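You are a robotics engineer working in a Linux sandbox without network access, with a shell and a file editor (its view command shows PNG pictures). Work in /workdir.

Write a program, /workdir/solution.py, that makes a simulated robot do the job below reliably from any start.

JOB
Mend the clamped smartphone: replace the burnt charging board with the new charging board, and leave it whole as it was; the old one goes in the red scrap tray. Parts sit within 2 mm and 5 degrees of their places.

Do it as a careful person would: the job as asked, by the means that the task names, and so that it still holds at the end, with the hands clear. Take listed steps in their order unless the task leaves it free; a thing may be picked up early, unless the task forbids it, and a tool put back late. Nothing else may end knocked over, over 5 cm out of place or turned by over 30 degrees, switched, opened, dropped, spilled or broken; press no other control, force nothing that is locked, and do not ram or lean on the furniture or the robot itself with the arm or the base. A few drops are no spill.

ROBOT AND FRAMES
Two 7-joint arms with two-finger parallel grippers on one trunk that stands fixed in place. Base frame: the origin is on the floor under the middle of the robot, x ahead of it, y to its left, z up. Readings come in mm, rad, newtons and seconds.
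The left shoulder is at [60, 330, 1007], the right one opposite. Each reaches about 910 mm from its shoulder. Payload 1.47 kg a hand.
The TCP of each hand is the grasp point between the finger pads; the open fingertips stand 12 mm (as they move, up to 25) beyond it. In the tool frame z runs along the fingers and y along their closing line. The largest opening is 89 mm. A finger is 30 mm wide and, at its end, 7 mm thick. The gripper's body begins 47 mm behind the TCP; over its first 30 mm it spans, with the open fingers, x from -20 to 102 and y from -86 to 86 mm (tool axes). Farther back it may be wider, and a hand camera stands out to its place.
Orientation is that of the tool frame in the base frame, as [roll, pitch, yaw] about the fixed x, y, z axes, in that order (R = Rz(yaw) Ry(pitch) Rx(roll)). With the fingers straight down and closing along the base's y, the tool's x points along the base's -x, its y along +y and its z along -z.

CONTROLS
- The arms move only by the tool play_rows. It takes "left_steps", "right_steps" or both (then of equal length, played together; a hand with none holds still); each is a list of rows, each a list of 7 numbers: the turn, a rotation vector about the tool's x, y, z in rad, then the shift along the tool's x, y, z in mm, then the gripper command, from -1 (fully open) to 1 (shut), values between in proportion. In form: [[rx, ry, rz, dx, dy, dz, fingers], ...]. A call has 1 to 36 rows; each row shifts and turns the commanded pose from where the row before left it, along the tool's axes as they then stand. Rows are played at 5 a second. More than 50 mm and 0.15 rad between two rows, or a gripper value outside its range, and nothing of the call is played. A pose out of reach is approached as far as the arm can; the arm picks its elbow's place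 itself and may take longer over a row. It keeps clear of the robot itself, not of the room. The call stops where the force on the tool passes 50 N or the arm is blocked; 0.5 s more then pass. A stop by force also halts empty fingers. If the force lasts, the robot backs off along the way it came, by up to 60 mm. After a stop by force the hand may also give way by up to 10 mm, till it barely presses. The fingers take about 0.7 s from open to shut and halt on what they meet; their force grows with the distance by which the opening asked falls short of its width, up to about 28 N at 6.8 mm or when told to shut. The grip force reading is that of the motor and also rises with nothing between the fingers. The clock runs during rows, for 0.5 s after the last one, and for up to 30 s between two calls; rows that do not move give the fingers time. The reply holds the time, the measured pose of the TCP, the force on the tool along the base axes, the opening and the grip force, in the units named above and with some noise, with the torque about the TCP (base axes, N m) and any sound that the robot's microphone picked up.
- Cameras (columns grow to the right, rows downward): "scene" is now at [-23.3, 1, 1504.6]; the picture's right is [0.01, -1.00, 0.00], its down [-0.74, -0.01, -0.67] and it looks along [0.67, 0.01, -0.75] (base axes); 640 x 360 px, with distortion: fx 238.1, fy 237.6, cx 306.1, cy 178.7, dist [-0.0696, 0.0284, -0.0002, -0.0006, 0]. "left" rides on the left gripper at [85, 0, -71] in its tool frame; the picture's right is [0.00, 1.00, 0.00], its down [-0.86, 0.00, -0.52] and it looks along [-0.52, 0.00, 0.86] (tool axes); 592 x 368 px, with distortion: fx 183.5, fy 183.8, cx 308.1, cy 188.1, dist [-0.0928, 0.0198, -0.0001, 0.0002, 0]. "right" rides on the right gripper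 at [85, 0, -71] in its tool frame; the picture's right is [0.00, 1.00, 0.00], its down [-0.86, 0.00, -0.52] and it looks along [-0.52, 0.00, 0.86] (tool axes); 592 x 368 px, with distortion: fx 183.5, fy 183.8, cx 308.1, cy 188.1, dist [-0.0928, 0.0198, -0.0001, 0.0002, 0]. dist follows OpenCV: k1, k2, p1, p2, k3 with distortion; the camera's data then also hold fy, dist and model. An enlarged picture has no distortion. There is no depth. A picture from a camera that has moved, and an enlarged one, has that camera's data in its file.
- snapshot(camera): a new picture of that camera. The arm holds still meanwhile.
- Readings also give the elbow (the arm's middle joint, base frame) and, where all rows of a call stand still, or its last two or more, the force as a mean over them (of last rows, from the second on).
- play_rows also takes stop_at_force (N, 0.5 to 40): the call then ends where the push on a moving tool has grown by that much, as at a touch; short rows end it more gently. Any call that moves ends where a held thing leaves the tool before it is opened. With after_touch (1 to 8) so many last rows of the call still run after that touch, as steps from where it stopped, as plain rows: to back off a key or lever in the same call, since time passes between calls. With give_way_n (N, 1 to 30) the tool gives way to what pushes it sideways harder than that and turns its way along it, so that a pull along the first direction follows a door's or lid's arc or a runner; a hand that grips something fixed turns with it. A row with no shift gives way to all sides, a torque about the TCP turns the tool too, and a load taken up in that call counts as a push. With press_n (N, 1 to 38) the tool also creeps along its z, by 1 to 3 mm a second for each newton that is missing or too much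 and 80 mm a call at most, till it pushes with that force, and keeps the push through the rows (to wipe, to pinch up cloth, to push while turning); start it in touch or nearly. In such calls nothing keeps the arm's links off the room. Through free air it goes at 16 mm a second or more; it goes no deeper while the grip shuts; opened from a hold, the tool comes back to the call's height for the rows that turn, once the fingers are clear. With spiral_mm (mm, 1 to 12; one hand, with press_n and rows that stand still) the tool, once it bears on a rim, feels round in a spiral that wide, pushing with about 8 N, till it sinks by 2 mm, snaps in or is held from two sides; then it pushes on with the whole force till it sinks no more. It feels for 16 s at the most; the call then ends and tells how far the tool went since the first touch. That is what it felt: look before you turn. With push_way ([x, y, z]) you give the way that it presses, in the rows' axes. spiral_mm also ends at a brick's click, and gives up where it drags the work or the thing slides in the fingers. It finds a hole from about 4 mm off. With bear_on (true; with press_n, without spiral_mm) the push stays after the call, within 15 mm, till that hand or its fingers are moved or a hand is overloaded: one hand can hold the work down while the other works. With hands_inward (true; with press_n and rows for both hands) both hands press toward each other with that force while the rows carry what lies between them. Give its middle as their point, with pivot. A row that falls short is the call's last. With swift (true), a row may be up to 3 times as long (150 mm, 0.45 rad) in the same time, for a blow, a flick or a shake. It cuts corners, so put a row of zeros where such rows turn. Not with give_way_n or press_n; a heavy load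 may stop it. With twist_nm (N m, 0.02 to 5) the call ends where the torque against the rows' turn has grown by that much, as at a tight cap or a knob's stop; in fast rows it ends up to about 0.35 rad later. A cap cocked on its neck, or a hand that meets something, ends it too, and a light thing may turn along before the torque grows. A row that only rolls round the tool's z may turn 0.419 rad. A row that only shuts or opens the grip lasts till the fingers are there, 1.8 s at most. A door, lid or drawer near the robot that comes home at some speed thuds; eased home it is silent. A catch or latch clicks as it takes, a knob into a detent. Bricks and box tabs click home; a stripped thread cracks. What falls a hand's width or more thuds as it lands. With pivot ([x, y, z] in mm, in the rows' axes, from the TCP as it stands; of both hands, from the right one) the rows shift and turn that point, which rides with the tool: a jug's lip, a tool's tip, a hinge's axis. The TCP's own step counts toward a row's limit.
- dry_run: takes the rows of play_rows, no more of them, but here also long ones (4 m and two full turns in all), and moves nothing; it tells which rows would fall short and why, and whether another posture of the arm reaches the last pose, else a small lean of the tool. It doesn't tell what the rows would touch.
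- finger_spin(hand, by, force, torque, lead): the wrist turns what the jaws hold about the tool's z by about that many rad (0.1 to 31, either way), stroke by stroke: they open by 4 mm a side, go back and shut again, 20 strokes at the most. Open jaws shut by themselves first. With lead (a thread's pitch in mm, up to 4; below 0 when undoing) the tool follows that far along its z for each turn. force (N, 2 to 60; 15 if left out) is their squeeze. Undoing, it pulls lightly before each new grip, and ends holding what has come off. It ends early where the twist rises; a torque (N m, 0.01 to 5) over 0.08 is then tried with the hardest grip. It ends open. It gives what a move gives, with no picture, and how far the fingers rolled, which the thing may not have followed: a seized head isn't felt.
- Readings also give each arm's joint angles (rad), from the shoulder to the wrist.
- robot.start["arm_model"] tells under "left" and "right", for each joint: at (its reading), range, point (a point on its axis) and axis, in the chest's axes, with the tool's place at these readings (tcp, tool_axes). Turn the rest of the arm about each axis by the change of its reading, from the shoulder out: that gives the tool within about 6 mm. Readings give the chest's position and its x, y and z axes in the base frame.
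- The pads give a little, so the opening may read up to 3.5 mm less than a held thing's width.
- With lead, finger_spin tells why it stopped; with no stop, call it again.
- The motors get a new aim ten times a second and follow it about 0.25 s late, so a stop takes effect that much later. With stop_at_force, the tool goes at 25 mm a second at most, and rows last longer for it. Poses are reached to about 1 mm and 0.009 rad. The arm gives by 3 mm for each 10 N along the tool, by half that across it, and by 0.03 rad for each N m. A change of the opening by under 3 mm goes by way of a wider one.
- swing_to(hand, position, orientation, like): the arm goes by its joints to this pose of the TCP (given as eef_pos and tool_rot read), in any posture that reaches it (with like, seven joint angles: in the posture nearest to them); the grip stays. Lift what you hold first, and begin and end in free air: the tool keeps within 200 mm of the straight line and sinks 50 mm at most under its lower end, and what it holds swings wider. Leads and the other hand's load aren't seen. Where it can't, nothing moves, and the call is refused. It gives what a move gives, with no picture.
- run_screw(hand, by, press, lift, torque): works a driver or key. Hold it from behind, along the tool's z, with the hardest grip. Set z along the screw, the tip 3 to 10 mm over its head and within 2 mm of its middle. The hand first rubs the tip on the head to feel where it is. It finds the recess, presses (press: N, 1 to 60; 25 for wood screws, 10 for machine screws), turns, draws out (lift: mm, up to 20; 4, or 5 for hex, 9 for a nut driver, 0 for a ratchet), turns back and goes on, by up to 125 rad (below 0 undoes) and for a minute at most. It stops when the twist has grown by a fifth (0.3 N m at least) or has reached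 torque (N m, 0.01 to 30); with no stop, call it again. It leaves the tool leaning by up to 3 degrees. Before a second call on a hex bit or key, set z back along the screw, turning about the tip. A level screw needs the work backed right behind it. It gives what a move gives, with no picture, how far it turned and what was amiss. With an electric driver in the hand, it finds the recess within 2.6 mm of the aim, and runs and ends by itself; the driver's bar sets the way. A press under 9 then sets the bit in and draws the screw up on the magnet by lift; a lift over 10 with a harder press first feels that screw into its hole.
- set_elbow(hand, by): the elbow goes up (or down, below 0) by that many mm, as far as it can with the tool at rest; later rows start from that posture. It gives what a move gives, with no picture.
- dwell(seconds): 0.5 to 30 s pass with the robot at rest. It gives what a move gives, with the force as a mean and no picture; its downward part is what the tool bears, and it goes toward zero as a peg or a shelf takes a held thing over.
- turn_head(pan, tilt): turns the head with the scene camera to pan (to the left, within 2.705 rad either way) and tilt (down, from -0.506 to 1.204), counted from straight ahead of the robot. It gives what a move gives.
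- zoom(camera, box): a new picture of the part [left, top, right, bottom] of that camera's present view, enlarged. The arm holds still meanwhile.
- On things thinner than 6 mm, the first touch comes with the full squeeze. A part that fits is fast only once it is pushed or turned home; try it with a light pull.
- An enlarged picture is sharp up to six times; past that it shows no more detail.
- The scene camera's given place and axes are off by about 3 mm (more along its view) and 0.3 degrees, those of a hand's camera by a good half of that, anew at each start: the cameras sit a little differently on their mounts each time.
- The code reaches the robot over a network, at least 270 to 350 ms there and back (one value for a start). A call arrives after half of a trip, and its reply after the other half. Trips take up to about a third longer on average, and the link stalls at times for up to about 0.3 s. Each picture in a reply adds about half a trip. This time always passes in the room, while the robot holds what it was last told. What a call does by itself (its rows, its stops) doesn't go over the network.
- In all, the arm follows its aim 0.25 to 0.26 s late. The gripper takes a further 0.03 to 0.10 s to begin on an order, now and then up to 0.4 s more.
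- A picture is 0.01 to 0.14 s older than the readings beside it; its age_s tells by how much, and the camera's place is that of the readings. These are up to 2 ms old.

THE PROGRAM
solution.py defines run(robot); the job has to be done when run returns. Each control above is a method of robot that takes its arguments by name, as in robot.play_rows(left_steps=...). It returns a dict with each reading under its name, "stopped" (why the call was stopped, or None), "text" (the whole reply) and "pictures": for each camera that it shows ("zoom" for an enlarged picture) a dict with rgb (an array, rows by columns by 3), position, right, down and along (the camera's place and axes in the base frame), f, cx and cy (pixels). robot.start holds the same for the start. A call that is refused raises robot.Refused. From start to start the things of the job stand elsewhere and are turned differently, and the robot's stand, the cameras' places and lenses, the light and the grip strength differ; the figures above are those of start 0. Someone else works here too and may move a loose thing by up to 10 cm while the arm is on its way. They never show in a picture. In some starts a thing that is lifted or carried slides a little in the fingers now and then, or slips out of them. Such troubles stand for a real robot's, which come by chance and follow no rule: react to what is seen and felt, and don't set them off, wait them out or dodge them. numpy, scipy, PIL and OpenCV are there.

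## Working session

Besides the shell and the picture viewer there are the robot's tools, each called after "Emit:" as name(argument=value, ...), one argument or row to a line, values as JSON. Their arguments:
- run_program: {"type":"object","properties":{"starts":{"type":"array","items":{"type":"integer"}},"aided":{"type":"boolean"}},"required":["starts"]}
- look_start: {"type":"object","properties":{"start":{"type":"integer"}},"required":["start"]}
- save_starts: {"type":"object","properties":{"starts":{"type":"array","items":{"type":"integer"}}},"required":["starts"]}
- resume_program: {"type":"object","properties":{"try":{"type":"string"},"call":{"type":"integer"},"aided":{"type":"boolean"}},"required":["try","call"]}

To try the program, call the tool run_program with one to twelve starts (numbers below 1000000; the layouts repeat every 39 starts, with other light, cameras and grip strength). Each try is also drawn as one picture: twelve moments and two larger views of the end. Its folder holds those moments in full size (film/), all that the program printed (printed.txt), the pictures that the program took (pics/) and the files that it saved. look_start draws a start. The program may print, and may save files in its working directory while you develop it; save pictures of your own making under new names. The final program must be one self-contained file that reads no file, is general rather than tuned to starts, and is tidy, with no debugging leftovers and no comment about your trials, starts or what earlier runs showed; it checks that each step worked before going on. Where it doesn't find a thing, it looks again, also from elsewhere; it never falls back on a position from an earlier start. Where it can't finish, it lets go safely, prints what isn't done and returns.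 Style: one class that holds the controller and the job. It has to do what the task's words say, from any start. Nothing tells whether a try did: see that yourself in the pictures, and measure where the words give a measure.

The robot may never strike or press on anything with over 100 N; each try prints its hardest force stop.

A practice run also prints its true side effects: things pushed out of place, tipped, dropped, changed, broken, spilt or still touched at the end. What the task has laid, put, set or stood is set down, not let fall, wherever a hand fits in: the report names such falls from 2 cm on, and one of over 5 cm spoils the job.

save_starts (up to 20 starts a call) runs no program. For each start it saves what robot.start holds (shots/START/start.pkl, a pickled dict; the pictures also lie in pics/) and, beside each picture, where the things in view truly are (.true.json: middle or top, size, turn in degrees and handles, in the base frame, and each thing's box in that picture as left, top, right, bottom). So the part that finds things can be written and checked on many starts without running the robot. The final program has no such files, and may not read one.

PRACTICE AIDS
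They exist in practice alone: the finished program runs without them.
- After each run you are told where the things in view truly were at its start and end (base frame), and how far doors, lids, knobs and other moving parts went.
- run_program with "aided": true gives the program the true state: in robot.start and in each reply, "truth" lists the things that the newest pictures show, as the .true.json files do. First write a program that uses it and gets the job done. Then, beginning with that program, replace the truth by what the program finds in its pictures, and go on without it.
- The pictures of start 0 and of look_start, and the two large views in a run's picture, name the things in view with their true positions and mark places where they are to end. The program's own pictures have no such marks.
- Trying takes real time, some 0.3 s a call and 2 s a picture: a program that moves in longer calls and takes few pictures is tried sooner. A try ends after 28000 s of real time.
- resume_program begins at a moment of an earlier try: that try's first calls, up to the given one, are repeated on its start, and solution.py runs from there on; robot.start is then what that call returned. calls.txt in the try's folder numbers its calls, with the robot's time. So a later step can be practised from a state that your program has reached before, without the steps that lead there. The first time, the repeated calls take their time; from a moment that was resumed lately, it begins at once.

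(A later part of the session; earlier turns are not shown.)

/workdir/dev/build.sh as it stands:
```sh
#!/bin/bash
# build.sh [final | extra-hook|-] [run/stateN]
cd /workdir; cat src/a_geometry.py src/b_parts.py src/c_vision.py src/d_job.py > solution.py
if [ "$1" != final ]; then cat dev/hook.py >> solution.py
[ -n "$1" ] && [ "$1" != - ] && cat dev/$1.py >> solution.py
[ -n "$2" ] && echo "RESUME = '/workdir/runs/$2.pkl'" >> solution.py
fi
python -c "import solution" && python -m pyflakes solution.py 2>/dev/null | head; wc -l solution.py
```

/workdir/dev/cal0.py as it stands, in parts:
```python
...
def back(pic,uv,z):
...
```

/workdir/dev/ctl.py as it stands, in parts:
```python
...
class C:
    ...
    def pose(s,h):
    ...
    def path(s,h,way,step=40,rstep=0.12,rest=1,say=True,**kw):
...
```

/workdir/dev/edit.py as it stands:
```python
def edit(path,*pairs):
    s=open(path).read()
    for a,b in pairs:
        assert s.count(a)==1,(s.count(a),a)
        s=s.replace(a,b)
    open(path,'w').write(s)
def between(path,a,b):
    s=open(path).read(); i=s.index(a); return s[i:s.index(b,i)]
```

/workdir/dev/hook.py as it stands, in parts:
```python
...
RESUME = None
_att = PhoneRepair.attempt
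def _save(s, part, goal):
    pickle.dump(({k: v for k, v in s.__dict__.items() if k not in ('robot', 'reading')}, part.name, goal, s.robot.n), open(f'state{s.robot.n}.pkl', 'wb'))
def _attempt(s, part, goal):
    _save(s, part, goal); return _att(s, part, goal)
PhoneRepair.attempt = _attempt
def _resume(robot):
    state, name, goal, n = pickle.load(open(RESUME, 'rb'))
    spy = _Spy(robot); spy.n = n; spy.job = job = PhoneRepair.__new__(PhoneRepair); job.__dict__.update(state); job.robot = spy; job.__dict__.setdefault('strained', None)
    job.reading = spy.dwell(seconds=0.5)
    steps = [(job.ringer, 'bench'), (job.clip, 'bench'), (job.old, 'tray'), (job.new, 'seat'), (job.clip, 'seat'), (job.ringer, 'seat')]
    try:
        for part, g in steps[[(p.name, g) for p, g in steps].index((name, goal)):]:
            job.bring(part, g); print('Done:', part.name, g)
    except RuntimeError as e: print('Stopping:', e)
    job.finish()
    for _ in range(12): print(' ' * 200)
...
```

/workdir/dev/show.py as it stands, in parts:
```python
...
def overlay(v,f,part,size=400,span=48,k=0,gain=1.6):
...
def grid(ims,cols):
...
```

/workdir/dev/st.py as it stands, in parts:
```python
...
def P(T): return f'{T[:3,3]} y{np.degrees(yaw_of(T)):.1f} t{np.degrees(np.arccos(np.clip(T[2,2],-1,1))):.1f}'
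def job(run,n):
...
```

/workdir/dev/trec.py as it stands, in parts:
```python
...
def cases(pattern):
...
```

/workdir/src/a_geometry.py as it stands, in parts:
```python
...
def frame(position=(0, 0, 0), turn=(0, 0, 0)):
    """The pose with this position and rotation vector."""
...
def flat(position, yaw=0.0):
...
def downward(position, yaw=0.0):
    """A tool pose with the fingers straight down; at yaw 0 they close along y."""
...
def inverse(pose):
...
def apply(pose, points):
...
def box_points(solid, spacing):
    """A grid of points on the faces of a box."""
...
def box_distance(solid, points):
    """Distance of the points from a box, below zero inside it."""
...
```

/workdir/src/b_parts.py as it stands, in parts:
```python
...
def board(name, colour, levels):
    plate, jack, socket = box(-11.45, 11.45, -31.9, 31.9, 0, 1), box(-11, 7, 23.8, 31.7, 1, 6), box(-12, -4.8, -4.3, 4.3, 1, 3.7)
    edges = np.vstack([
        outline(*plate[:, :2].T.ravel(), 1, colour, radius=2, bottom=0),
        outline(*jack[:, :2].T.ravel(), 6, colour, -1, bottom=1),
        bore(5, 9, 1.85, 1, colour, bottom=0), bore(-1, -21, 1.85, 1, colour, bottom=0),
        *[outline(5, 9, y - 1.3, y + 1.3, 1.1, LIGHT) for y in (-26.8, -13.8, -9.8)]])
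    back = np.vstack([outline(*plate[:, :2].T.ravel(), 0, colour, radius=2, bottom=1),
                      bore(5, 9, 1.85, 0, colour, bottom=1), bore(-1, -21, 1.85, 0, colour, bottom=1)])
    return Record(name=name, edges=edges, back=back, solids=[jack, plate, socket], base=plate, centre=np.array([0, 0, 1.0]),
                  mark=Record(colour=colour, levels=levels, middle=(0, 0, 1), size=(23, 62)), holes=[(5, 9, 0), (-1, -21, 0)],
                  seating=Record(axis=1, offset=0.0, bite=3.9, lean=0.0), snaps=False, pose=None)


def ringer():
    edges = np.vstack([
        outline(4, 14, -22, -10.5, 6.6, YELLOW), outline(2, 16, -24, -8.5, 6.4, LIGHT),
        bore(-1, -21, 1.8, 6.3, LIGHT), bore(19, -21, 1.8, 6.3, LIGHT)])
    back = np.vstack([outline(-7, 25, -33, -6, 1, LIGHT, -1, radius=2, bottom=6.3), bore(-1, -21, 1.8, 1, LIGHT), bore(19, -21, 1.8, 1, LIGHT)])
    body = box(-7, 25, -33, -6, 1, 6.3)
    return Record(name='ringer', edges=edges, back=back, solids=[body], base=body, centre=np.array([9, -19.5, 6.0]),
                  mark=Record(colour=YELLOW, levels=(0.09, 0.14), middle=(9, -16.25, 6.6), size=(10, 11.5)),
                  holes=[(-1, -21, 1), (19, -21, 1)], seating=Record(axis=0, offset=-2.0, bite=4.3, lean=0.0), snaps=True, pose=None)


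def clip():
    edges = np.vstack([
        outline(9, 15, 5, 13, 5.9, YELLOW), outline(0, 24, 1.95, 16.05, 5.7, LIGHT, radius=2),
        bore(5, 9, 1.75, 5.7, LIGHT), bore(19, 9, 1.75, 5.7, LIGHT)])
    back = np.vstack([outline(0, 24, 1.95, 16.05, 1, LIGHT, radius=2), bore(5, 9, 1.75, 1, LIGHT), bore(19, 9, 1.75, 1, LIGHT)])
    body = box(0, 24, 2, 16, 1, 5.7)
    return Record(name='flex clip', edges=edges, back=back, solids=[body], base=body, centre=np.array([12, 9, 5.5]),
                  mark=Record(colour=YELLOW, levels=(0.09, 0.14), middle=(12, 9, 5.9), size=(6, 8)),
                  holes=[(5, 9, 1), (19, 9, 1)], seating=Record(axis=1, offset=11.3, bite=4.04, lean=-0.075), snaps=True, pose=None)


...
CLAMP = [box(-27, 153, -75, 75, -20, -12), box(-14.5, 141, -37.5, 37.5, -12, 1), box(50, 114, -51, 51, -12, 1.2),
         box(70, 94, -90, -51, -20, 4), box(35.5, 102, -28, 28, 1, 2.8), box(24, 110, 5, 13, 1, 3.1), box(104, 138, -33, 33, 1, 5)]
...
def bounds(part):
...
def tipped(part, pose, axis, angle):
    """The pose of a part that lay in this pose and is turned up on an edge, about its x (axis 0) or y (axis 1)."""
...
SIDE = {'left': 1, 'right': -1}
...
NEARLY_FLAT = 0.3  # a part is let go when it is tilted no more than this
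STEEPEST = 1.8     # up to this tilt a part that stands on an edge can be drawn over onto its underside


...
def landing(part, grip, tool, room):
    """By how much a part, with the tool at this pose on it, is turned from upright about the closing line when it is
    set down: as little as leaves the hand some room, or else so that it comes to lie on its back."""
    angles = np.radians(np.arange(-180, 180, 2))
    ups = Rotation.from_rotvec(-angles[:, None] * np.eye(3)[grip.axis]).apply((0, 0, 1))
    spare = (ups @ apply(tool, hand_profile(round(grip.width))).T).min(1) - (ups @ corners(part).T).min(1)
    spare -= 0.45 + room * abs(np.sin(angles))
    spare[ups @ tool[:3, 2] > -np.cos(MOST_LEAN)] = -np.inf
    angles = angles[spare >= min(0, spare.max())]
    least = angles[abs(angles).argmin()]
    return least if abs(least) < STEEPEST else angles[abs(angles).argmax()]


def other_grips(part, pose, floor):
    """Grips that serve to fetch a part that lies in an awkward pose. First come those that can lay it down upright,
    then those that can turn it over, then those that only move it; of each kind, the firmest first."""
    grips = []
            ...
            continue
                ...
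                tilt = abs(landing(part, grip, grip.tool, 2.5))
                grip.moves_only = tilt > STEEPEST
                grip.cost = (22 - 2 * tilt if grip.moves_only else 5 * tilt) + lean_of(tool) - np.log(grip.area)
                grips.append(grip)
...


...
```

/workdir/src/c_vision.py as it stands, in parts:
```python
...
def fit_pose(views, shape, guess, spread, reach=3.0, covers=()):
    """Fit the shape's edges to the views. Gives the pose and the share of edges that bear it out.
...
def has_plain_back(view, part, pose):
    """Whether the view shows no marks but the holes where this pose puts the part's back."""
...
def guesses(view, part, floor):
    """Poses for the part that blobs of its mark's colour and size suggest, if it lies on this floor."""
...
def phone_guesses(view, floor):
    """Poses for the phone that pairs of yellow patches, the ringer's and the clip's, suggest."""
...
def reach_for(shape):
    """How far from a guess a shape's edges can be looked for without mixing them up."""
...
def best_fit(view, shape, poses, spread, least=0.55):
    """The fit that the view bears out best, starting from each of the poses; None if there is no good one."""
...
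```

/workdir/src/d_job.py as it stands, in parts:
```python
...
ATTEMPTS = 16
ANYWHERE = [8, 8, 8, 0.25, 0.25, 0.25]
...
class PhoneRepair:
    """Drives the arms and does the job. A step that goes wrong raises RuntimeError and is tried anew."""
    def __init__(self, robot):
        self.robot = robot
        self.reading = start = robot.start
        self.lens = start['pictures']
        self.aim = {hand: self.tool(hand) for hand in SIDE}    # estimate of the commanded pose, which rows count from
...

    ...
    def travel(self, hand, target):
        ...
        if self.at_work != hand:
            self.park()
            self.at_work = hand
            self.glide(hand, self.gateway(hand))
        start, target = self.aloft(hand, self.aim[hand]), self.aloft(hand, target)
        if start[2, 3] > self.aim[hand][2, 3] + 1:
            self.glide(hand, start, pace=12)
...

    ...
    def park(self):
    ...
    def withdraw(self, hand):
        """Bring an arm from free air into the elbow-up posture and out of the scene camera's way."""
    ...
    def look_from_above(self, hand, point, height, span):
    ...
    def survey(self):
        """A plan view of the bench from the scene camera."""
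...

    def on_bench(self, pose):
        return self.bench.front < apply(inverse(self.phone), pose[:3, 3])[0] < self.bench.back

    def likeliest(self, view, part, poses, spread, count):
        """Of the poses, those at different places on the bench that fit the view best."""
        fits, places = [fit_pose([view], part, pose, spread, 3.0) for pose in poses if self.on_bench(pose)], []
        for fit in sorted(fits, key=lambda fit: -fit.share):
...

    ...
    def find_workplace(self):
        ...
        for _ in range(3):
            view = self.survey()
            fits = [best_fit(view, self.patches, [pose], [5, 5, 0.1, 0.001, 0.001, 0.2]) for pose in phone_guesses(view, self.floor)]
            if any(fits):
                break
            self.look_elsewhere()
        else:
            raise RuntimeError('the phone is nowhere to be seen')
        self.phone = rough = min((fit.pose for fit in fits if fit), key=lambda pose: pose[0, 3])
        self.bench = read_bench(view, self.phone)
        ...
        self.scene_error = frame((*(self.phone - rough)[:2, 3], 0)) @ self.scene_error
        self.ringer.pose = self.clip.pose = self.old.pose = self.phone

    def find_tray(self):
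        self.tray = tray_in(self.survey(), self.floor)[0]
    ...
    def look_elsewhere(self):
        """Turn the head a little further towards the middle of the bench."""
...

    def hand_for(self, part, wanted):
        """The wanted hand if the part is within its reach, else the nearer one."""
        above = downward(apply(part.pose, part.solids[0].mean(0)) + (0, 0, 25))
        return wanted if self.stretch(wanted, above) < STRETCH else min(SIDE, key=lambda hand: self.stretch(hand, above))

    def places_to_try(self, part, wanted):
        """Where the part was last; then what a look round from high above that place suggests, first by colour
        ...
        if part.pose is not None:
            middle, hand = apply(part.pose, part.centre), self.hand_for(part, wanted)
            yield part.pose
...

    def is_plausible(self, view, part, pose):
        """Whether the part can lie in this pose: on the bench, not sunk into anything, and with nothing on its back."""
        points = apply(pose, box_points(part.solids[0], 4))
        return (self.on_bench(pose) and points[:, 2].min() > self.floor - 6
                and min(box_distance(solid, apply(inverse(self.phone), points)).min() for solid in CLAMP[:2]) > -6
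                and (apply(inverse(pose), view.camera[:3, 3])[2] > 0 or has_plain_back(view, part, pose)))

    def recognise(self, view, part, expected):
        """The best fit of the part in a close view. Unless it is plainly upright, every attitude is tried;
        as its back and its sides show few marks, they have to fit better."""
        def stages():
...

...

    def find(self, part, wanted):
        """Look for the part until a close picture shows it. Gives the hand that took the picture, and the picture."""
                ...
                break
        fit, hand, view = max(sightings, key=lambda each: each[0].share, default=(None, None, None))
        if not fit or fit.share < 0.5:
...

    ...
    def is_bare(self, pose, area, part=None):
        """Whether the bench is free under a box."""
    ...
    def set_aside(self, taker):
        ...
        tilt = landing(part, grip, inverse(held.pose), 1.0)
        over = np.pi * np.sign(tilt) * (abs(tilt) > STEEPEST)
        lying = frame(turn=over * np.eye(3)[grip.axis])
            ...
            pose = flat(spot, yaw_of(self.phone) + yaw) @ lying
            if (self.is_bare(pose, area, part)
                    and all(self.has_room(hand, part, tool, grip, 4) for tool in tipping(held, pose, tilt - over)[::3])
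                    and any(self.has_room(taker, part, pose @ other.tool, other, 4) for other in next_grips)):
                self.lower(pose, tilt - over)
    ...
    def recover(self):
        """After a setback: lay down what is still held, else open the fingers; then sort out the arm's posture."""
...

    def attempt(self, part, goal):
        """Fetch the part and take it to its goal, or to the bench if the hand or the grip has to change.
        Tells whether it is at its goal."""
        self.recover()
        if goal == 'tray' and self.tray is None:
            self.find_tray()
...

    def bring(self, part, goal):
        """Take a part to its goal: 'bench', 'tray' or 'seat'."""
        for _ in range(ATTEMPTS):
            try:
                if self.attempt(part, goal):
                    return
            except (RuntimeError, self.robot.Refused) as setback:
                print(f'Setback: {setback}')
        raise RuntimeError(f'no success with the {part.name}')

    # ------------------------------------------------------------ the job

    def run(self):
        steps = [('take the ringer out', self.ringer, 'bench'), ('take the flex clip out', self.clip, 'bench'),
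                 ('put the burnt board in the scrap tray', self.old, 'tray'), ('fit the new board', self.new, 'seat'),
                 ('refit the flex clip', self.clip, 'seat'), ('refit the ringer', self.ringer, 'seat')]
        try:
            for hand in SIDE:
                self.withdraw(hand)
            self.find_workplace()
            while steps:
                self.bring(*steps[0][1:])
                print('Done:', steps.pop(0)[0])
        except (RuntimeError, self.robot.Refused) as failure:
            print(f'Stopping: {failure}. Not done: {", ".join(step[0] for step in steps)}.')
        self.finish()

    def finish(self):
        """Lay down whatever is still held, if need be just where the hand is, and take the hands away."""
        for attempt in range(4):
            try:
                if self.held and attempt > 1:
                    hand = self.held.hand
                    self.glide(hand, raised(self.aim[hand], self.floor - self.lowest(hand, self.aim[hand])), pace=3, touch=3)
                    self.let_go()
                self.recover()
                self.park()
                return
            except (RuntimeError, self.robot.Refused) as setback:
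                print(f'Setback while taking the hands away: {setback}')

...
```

View /workdir/m.png

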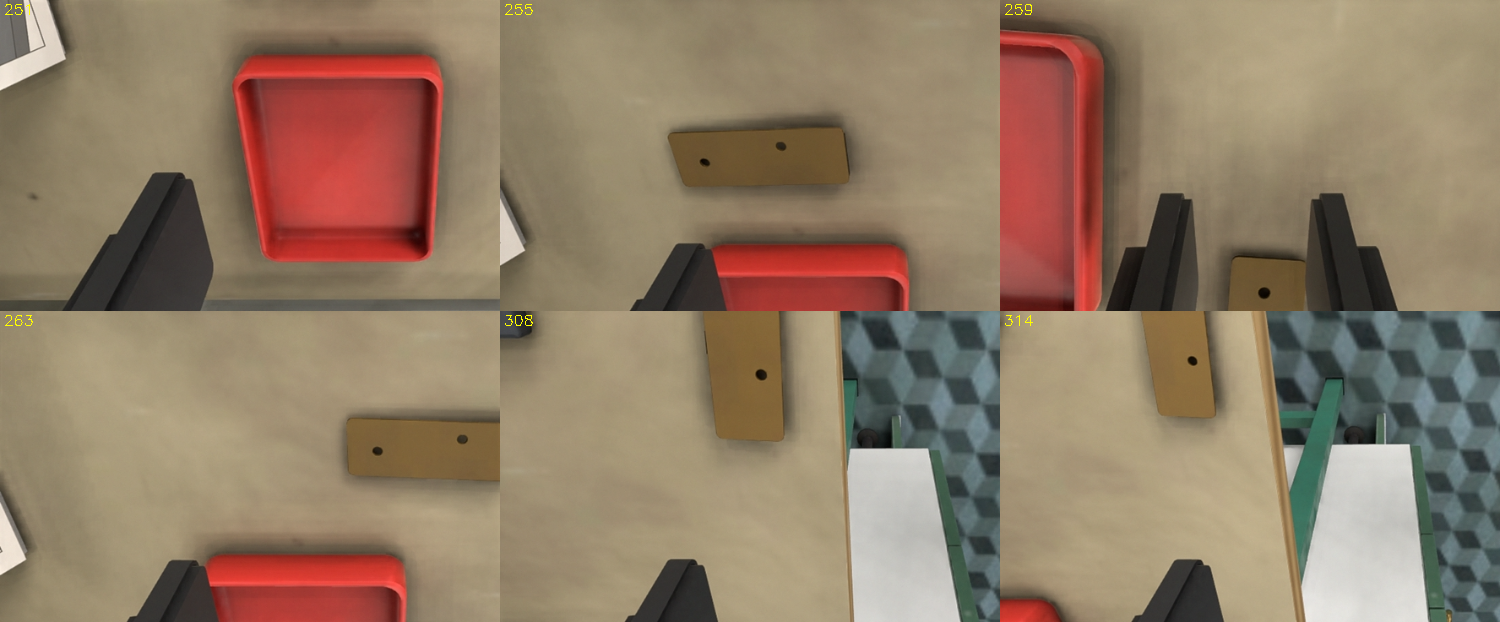

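```bash
cd /workdir; python - <<'E'
import sys; sys.path.insert(0,'dev')
from edit import *
p='src/b_parts.py'
edit(p,("STEEPEST = 1.8     # up to this tilt a part that stands on an edge can be drawn over onto its underside\n",""),
("snaps=False, pose=None","snaps=False, steepest=1.57, pose=None"),
("lean=0.0), snaps=True, pose=None","lean=0.0), snaps=True, steepest=1.8, pose=None"),
("lean=-0.075), snaps=True, pose=None","lean=-0.075), snaps=True, steepest=1.8, pose=None"),
("abs(least) < STEEPEST","abs(least) < part.steepest"),("tilt > STEEPEST","tilt > part.steepest"))
p='src/d_job.py'
edit(p,("abs(tilt) > STEEPEST","abs(tilt) > part.steepest"),
("""    def on_bench(self, pose):
        return self.bench.front < apply(inverse(self.phone), pose[:3, 3])[0] < self.bench.back
""","""    def on_bench(self, part, pose):
        return self.bench.front + 8 < apply(inverse(self.phone) @ pose, part.centre)[0] < self.bench.back
"""),
("for pose in poses if self.on_bench(pose)]","for pose in poses if self.on_bench(part, pose)]"),
(between(p,"    def is_plausible","    def recognise"),'''    def is_plausible(self, view, part, pose):
        """Whether the part can lie in this pose: on the bench, neither afloat nor sunk into anything, and with
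        nothing on its back."""
        points = apply(pose, np.vstack([box_points(solid, 4) for solid in part.solids]))
        height = points[:, 2].min() - self.floor
        return (self.on_bench(part, pose) and -6 < height and (height < 9 or not self.is_bare(pose, bounds(part), part))
                and min(box_distance(solid, apply(inverse(self.phone), points)).min() for solid in CLAMP[:2]) > -6
                and (apply(inverse(pose), view.camera[:3, 3])[2] > 0 or has_plain_back(view, part, pose)))

'''),
(between(p,"    def find(self","        fit, hand, view = max("),'''    def inspect(self, part, expected, wanted):
        """Take close pictures until the best fit is in the middle of one. Gives that fit, the hand and the picture."""
        for _ in range(3):
            middle, hand = apply(expected, part.centre), self.hand_for(part, expected, wanted)
            view = self.look_from_above(hand, middle, 85, np.ptp(bounds(part), axis=0).max() + 45)
            fit = self.recognise(view, part, expected)
            if fit.share < 0.5 or np.linalg.norm((apply(fit.pose, part.centre) - middle)[:2]) < 15:
                break
            expected = fit.pose
        return fit, hand, view

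    def find(self, part, wanted):
        """Look for the part until a close picture shows it. Gives the hand that took the picture, and the picture."""
        sightings = []
        for expected in self.places_to_try(part, wanted):
            sightings.append(self.inspect(part, expected, wanted))
            if sightings[-1][0].share > 0.75:
                break
'''),
("""    def hand_for(self, part, wanted):
        \"\"\"The wanted hand if the part is within its reach, else the nearer one.\"\"\"
        above = downward(apply(part.pose, part""","""    def hand_for(self, part, pose, wanted):
        \"\"\"The wanted hand if the part in this pose is within its reach, else the nearer one.\"\"\"
        above = downward(apply(pose, part"""),
("self.hand_for(part, wanted)","self.hand_for(part, part.pose, wanted)"),
("""            if (self.is_bare(pose, area, part)
""","""            if (self.is_bare(pose, area, part)
                    and (abs(tilt - over) < 1 or self.on_bench(part, tipped(part, pose, grip.axis, 3 * np.sign(tilt - over))))
"""))
E
timeout 500 python dev/trec.py "02[0-6]_*" . | grep "<<<<\|NONE"; dev/build.sh x_drop; dev/log.sh 026_start38 150 | grep -A4 "^#301" | cut -c1-100
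```

```text
23_start20 164 burnt 0.81>0.81 [ 0.1 -2.6  2.6] tilt 1/0 0s <<<<
23_start21 166 burnt 0.80>0.81 [-1.6 -2.1  4.5] tilt 3/0 0s <<<<
23_start21 192 burnt 0.88>0.88 [ 0.1 -3.   3.3] tilt 1/0 0s <<<<
23_start21 254 flex  0.85>0.85 [ 1.5 -1.8 -4.2] tilt 179/180 4s <<<<
25_start25 75 ringe 0.77>0.18 [ 23.7 -21.2  13.9] tilt 107/180 4s <<<<
25_start25 307 burnt 0.70>0.60 [-2.  -3.5  8. ] tilt 14/17 6s <<<<
25_start26 190 burnt 0.74>0.71 [-1.8 -3.  21.3] tilt 47/99 6s <<<<
26_start32 118 burnt 0.79>0.79 [-0.9 -1.2  2.4] tilt 13/12 4s <<<<
26_start32 189 burnt 0.95>0.66 [-0.6 -1.7 -3.3] tilt 179/0 4s <<<<
26_start34 219 burnt 0.86>0.86 [-0.9  4.7 -2.2] tilt 7/0 0s <<<<
26_start35 136 burnt 0.96>0.62 [-0.6  3.7 -2.8] tilt 169/0 4s <<<<
26_start36 308 burnt 0.78>0.76 [-0.3  9.   4. ] tilt 3/176 5s <<<<
26_start38 170 burnt 0.78>0.78 [-0.8 -1.7  2.5] tilt 15/14 5s <<<<
26_start38 279 burnt 0.75>0.75 [0.1 8.2 4.2] tilt 3/176 5s <<<<
1458 solution.py
#301 t739.7 pick 22.9,off,[-0. ,-0.8,0.8],[-0.188,0.686,0.728,2.042,0.182,0.346,-1.351] [0.95,1.0]
 #305 t754.0 [row 5 left hand: touch
 let go at [-90.49 42.47 -20.86] y-0.2 l47.3 F [-0.3,-0.9,0.5] gap 23.5 snap False
#318 t778.3 lower [529.91 23.95 740.19] y-179.9 l0.0,[88.] 
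#322 t784.1 recognise 0.92,[529.85 24.53 739.12] y180.0 l0.6,np.True_ [0.91,0.92,0.51]
```

```bash
cd /workdir; cat > /tmp/t.py <<'E'
exec(open('dev/trec.py').read().split("if __name__")[0])
ims=[]
for run,n,name,old,est,mid,yaw,tilt in cases("026_start32 026_start35"):
    if (run[-2:],n) not in (('32',189),('35',136)): continue
    j=job(run,n); v=view(run,n); part=j.old
    true=flat(mid,np.radians(yaw))@frame(-bounds(part).mean(0))
    f=fit_pose([v],part,true,ANYWHERE,3); print(P(f.pose),f.share,j.is_plausible(v,part,f.pose),[P(g) for g in guesses(v,part,748)])
    print([round(fit_pose([v],part,g,ANYWHERE,reach_for(part)).share,2) for g in guesses(v,part,748)])
    g=j.recognise(v,part,flat((*mid[:2]+3,745))@frame(-part.centre)); print(P(g.pose),g.share)
    ims+=[overlay(v,f,part,380,45),overlay(v,g,part,380,45)]
grid(ims,4)
E
python /tmp/t.py
```

```text
[672.21 169.05 744.66] y179.0 t1.1 0.9457364341085271 True ['[671.75 172.47 748.  ] y179.6 t0.0', '[671.75 172.47 748.  ] y-0.4 t0.0']
[np.float64(0.65), np.float64(0.66)]
[672.17 169.13 745.93] y-1.1 t178.8 0.6648148148148147
[670.75 160.57 745.88] y-179.3 t0.5 0.9553571428571429 True []
[]
[670.75 160.61 745.85] y-179.3 t0.5 0.9553571428571429
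```

View /workdir/m.png

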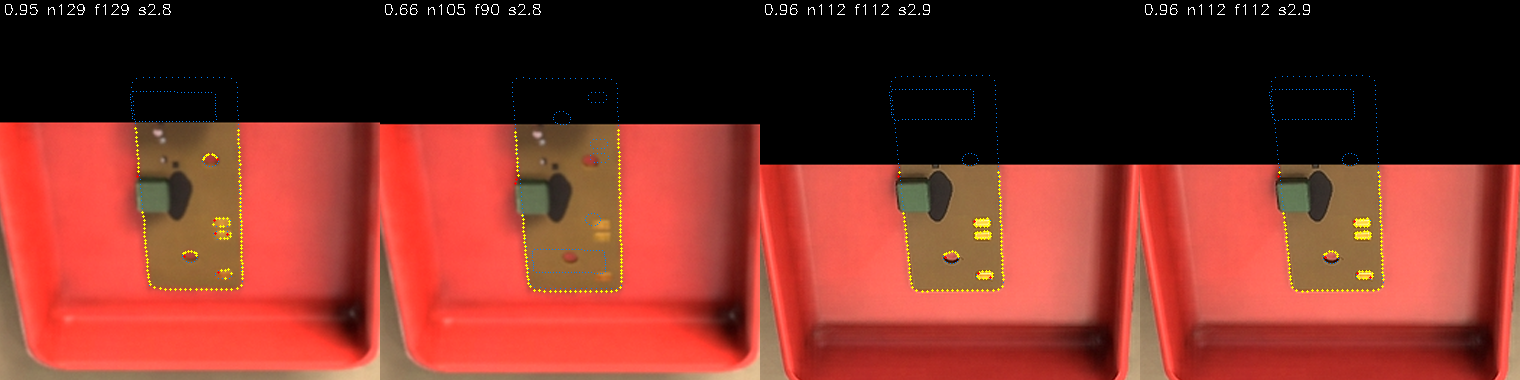

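```bash
cd /workdir; python - <<'E'
import sys; sys.path.insert(0,'dev')
from edit import *
p='src/d_job.py'
edit(p,
(between(p,"        for _ in range(3):\n            view = self.survey()","        self.phone = rough"),
'''        view = self.survey()
        fits = [best_fit(view, self.patches, [pose], [5, 5, 0.1, 0.001, 0.001, 0.2])
                for pose in phone_guesses(view, self.floor)]
        if not any(fits):
            self.look_elsewhere()
            raise RuntimeError('the phone is not to be seen')
'''),
("        self.ringer.pose = self.clip.pose = self.old.pose = self.phone\n","        self.ringer.pose = self.clip.pose = self.old.pose = self.phone\n        return True\n"),
("""    def attempt(self, part, goal):
        \"\"\"Fetch the part and take it to its goal, or to the bench if the hand or the grip has to change.
        Tells whether it is at its goal.\"\"\"
        self.recover()
""","""    def bring(self, part, goal):
        \"\"\"Fetch the part and take it to its goal ('bench', 'tray' or 'seat'), or to the bench if the hand
        or the grip has to change. Tells whether it is at its goal.\"\"\"
"""),
(between(p,"    def bring(self, part, goal):\n        \"\"\"Take a part","    def finish(self)"),
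'''    # ------------------------------------------------------------ the job

    def persist(self, step, *arguments):
        """Try a step until it has worked; tells whether it has."""
        for _ in range(ATTEMPTS):
            try:
                self.recover()
                if step(*arguments):
                    return True
            except self.setbacks as setback:
                print(f'Setback: {setback}')
        return False

    def run(self):
        steps = [('find the phone', self.find_workplace),
                 ('take the ringer out', self.bring, self.ringer, 'bench'),
                 ('take the flex clip out', self.bring, self.clip, 'bench'),
                 ('put the burnt board in the scrap tray', self.bring, self.old, 'tray'),
                 ('fit the new board', self.bring, self.new, 'seat'),
                 ('refit the flex clip', self.bring, self.clip, 'seat'),
                 ('refit the ringer', self.bring, self.ringer, 'seat')]
        try:
            while steps and self.persist(*steps[0][1:]):
                print('Done:', steps.pop(0)[0])
        finally:
            self.finish()
            if steps:
                print('Not done:', ', '.join(step[0] for step in steps))

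'''),
("            except (RuntimeError, self.robot.Refused) as setback:\n                print(f'Setback while","            except self.setbacks as setback:\n                print(f'Setback while"),
("        self.robot = robot\n","        self.robot = robot\n        self.setbacks = (RuntimeError, ValueError, cv2.error, robot.Refused)\n"),
("""        view = self.survey()
        fits = [""","""        self.park()
        for hand in SIDE:
            self.withdraw(hand)
        view = self.survey()
        fits = ["""),
)
edit('dev/hook.py',("_att = PhoneRepair.attempt","_att = PhoneRepair.bring"),("PhoneRepair.attempt = _attempt","PhoneRepair.bring = _attempt"),
("job.bring(part, g); print","job.persist(job.bring, part, g); print"),("('robot', 'reading')","('robot', 'reading', 'setbacks')"),("job.robot = spy;","job.robot = spy; job.setbacks = (RuntimeError, robot.Refused);"))
E
dev/build.sh final; awk 'length>120{print FILENAME":"FNR": "$0}' src/*.py
```

```text
1358 solution.py
src/b_parts.py:9:     corners = np.array([[x1, y1], [x0, y1], [x0, y0], [x1, y0]]) - radius * np.array([[1, 1], [-1, 1], [-1, -1], [1, -1]])
src/b_parts.py:28:     plate, jack, socket = box(-11.45, 11.45, -31.9, 31.9, 0, 1), box(-11, 7, 23.8, 31.7, 1, 6), box(-12, -4.8, -4.3, 4.3, 1, 3.7)
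src/b_parts.py:36:     return Record(name=name, edges=edges, back=back, solids=[jack, plate, socket], base=plate, centre=np.array([0, 0, 1.0]),
src/b_parts.py:37:                   mark=Record(colour=colour, levels=levels, middle=(0, 0, 1), size=(23, 62)), holes=[(5, 9, 0), (-1, -21, 0)],
src/b_parts.py:45:     back = np.vstack([outline(-7, 25, -33, -6, 1, LIGHT, -1, radius=2, bottom=6.3), bore(-1, -21, 1.8, 1, LIGHT), bore(19, -21, 1.8, 1, LIGHT)])
src/b_parts.py:49:                   holes=[(-1, -21, 1), (19, -21, 1)], seating=Record(axis=0, offset=-2.0, bite=4.3, lean=0.0), snaps=True, steepest=1.8, pose=None)
src/b_parts.py:56:     back = np.vstack([outline(0, 24, 1.95, 16.05, 1, LIGHT, radius=2), bore(5, 9, 1.75, 1, LIGHT), bore(19, 9, 1.75, 1, LIGHT)])
src/b_parts.py:60:                   holes=[(5, 9, 1), (19, 9, 1)], seating=Record(axis=1, offset=11.3, bite=4.04, lean=-0.075), snaps=True, steepest=1.8, pose=None)
src/b_parts.py:67:          box(70, 94, -90, -51, -20, 4), box(35.5, 102, -28, 28, 1, 2.8), box(24, 110, 5, 13, 1, 3.1), box(104, 138, -33, 33, 1, 5)]
src/b_parts.py:72: TRAY_WALLS = [box(-43, -38, -55, 55, 0, 20), box(38, 43, -55, 55, 0, 20), box(-43, 43, -55, -50, 0, 20), box(-43, 43, 50, 55, 0, 20)]
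src/b_parts.py:195:     for solid, axis, face, lean in itertools.product(part.solids[:2], (0, 1), range(4), (*np.arange(-6, 7) / 10, -0.9, 0.9)):
src/b_parts.py:218:         tools.append(frame(apply(tipped(part, pose, grip.axis, share * tilt), grip.contact) - apply(tool @ held.pose, grip.contact)) @ tool)
src/c_vision.py:31:     middle = [lens['cx'], lens['cy']] + lens['f'] * ray * (1 + lens['dist'][0] * squared + lens['dist'][1] * squared ** 2)
src/c_vision.py:65:     """The edge points that the view shows of the shape in this pose: their rows, points, pixels and normals in the picture."""
src/c_vision.py:80:     normals = np.c_[-along[:, 1], along[:, 0]] / np.linalg.norm(along, axis=1, keepdims=True) * (1 if from_above else -1)
src/c_vision.py:97:     due = found | (edges[:, 6] != LIGHT) | (len(shape.solids) < 2)    # a board's pads show only where they catch the light
src/c_vision.py:107:     return best - drop.shape[1] // 2 + np.clip((after - before) / np.maximum(2 * (2 * peak - before - after), 1e-6), -1, 1), peak
src/c_vision.py:140:         return [frame(view.camera[:3, :3] @ off) @ pose for view, off in zip(views, values[6:].reshape(-1, 3))] or [pose]
src/c_vision.py:150:     shares = [(abs(edge_errors(match, pose)) < max(0.3, 0.7 / match.scale)).sum() / max(match.tried, 0.4 * len(shape.edges))
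src/c_vision.py:181:         if np.all(abs(np.log((size + 1e-3) / mark.size)) < 0.4) and all(np.linalg.norm(middle - other) > 2 for other in known):
src/c_vision.py:193:         for (large, large_size, _), (small, small_size, _) in itertools.permutations([p for p in patches if 3 < p[1][0] and p[1][1] < 16], 2):
src/c_vision.py:196:                 yield flat(large, np.arctan2(way[1], way[0]) - np.arctan2(between[1], between[0])) @ frame(-np.array(first.middle))
src/c_vision.py:242:             slopes[colour] @ (np.cos(angle), np.sin(angle)) for angle in (direction * np.pi / 8, (direction + 4) * np.pi / 8)))
src/c_vision.py:243:         return cv2.GaussianBlur(cv2.dilate(np.clip(along - across, 0, 1).astype(np.float32), np.ones((2, 2))), (3, 3), 0)
src/c_vision.py:257:         for colour, direction, (column, row) in zip(edges[:, 6].astype(int), directions, np.round(places - radius).astype(int).clip(0, 100)):
src/c_vision.py:264:         if len(poses) < count and all(np.linalg.norm((pose - other)[:3, 3]) / 15 + np.linalg.norm(turn_between(pose, other)) > 0.7 for other in poses):
src/c_vision.py:272:     rgb = cv2.GaussianBlur(sample(view.rgb, pixels(view, apply(phone, np.stack([x, y, 0 * x - SEAT], -1)))).astype(np.float32), (0, 0), 1.5)
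src/c_vision.py:274:     light, warmth, green = colour.mean(-1), colour[..., 0] - colour[..., 2], colour[..., 1] - colour[..., [0, 2]].mean(-1)
src/c_vision.py:280:                 cv2.findContours(cv2.morphologyEx(mask.astype(np.uint8), cv2.MORPH_OPEN, np.ones((3, 3))), cv2.RETR_EXTERNAL, cv2.CHAIN_APPROX_NONE)[0]]
src/c_vision.py:292:             rests.append((flat([*middle, -SEAT], np.radians(angle)), box(-size[0] / 2, size[0] / 2, -size[1] / 2, size[1] / 2, 0, 8)))
src/c_vision.py:293:     leaflet = flat((foot - 2, 0, -SEAT), -np.arctan(slant)) @ frame(turn=(0, LEAFLET_LEAN, 0)), box(0, 100, -300, 300, -50, 400)
src/d_job.py:27:         self.patches = Record(edges=np.vstack([self.ringer.edges, self.clip.edges]), solids=[], centre=np.array([10, -5, 6.0]))
src/d_job.py:74:             steps += [[*turn / count, *shift / count @ (start @ frame(turn=turn * k / count))[:3, :3]] for k in range(count)]
src/d_job.py:108:                 and self.heading(hand, pose)[1] > 0.22 + lean_of(pose) and pose[:2, 2] @ way < 0.33 * np.linalg.norm(way))
src/d_job.py:185:             if np.linalg.norm(miss[:, :2], axis=1).max() < tolerance[0] * (1 + attempt / 8) and abs(miss[:, 2]).max() < tolerance[1]:
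src/d_job.py:197:         covers = [(tool, solid + margin) for solid in finger_boxes(self.gap(hand))] + [(self.phone, solid) for solid in (*PINS, RIM)]
src/d_job.py:213:             picture = self.robot.zoom(camera='scene', box=zoom_box(lens, stated_camera(lens), point, 0))['pictures']['zoom']
src/d_job.py:247:         self.fitter, helper = sorted(SIDE, key=lambda hand: self.stretch(hand, downward(apply(self.phone, (20, -5, 25)))))
src/d_job.py:268:         poses = (downward(spot + (0, 0, fingertip(20)), SIDE[hand] * np.pi / 2) for spot in self.spots((-65, 100 * SIDE[hand])))
src/d_job.py:269:         pose = next((pose for pose in poses if self.reaches(hand, pose) and self.is_bare(pose, box(-30, 30, -35, 35, 0, 0))), None)
src/d_job.py:273:             if self.glide(hand, raised(pose, 6), pace=8, touch=3) or self.glide(hand, raised(pose, -10), pace=1.5, touch=3):
src/d_job.py:281:         for quarters, x, y, height in ((1, 0, 0, 120), (0.05, 0, 0, 55), (1, 0, 0, 55), (1, -60, 0, 70), (2, -40, 0, 70), (2, 0, 0, 55),
src/d_job.py:316:         return wanted if self.stretch(wanted, above) < STRETCH else min(SIDE, key=lambda hand: self.stretch(hand, above))
src/d_job.py:405:         things = [(self.phone, solid) for solid in (*CLAMP, BENCH_END)] + [(self.phone @ pose, solid) for pose, solid in self.bench.things]
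src/d_job.py:406:         things += [(other.pose, solid) for other in self.parts if other is not part and other.pose is not None for solid in other.solids]
src/d_job.py:431:             goal == 'seat' and not self.reaches(hand, self.phone @ grip.tool), -self.heading(hand, part.pose @ grip.tool)[1]))
src/d_job.py:433:         return next(filter(feasible, usual), None) or next(filter(feasible, other_grips(part, part.pose, self.floor)), None)
src/d_job.py:437:         grid = np.array(list(itertools.product(np.arange(self.bench.front + 45, 20, 8), np.arange(-260, 221, 8), [-SEAT])))
src/d_job.py:444:         taken = [(other.pose, bounds(other)) for other in self.parts if other is not part and other.pose is not None] + self.blocked
src/d_job.py:478:         self.held = Record(part=part, hand=hand, grip=grip, pose=centred(grip, inverse(self.tool(hand)) @ part.pose), balked=False)
src/d_job.py:500:                 if self.glide(hand, raised(tool, 5), pace=5, touch=3) or self.glide(hand, raised(tool, -3), pace=1.5, touch=3):
src/d_job.py:522:             fit = max(fit, fit_pose([view], held.part, tool @ held.pose, np.array([4, 0.5, 2, 0.02, 0.2, 0.02])[order], 4.0),
src/d_job.py:568:         next_grips = [grip for grip in other_grips(part, lying, 0)[:8] if not grip.moves_only] if over else seating_grips(part)
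src/d_job.py:574:                     and (abs(tilt - over) < 1 or self.on_bench(part, tipped(part, pose, grip.axis, 3 * np.sign(tilt - over))))
src/d_job.py:592:             if whole and np.all(abs(apply(inverse(tray) @ pose, box_points(bounds(part), 100))[:, :2]) < np.array(TRAY_SIZE) / 2 - 12):
src/d_job.py:618:             if not (self.reaches(hand, target) and self.is_clear(part, target, (held.grip.width, held.grip.opening), -0.3)):
src/d_job.py:621:             if not self.ease(hand, raised(target, travel_on_pins + 1.5), apply(held.pose, part.holes), (0.35, 1.0), touch=2.5):
src/d_job.py:636:         fit = fit_pose([self.look_at(self.fitter, part, self.phone, 10)], part, self.phone, [3, 3, 0.01, 1e-3, 1e-3, 0.1], 2.0, covers)
src/d_job.py:647:         fit = best_fit(view, self.old, [self.old.pose, *guesses(view, self.old, self.floor + TRAY_FLOOR)], ANYWHERE, 0.45)
src/d_job.py:653:         return min(SIDE, key=lambda hand: self.stretch(hand, downward(self.tray[:3, 3]))) if goal == 'tray' else self.fitter
src/d_job.py:729:                     self.glide(hand, raised(self.aim[hand], self.floor - self.lowest(hand, self.aim[hand])), pace=3, touch=3)
```

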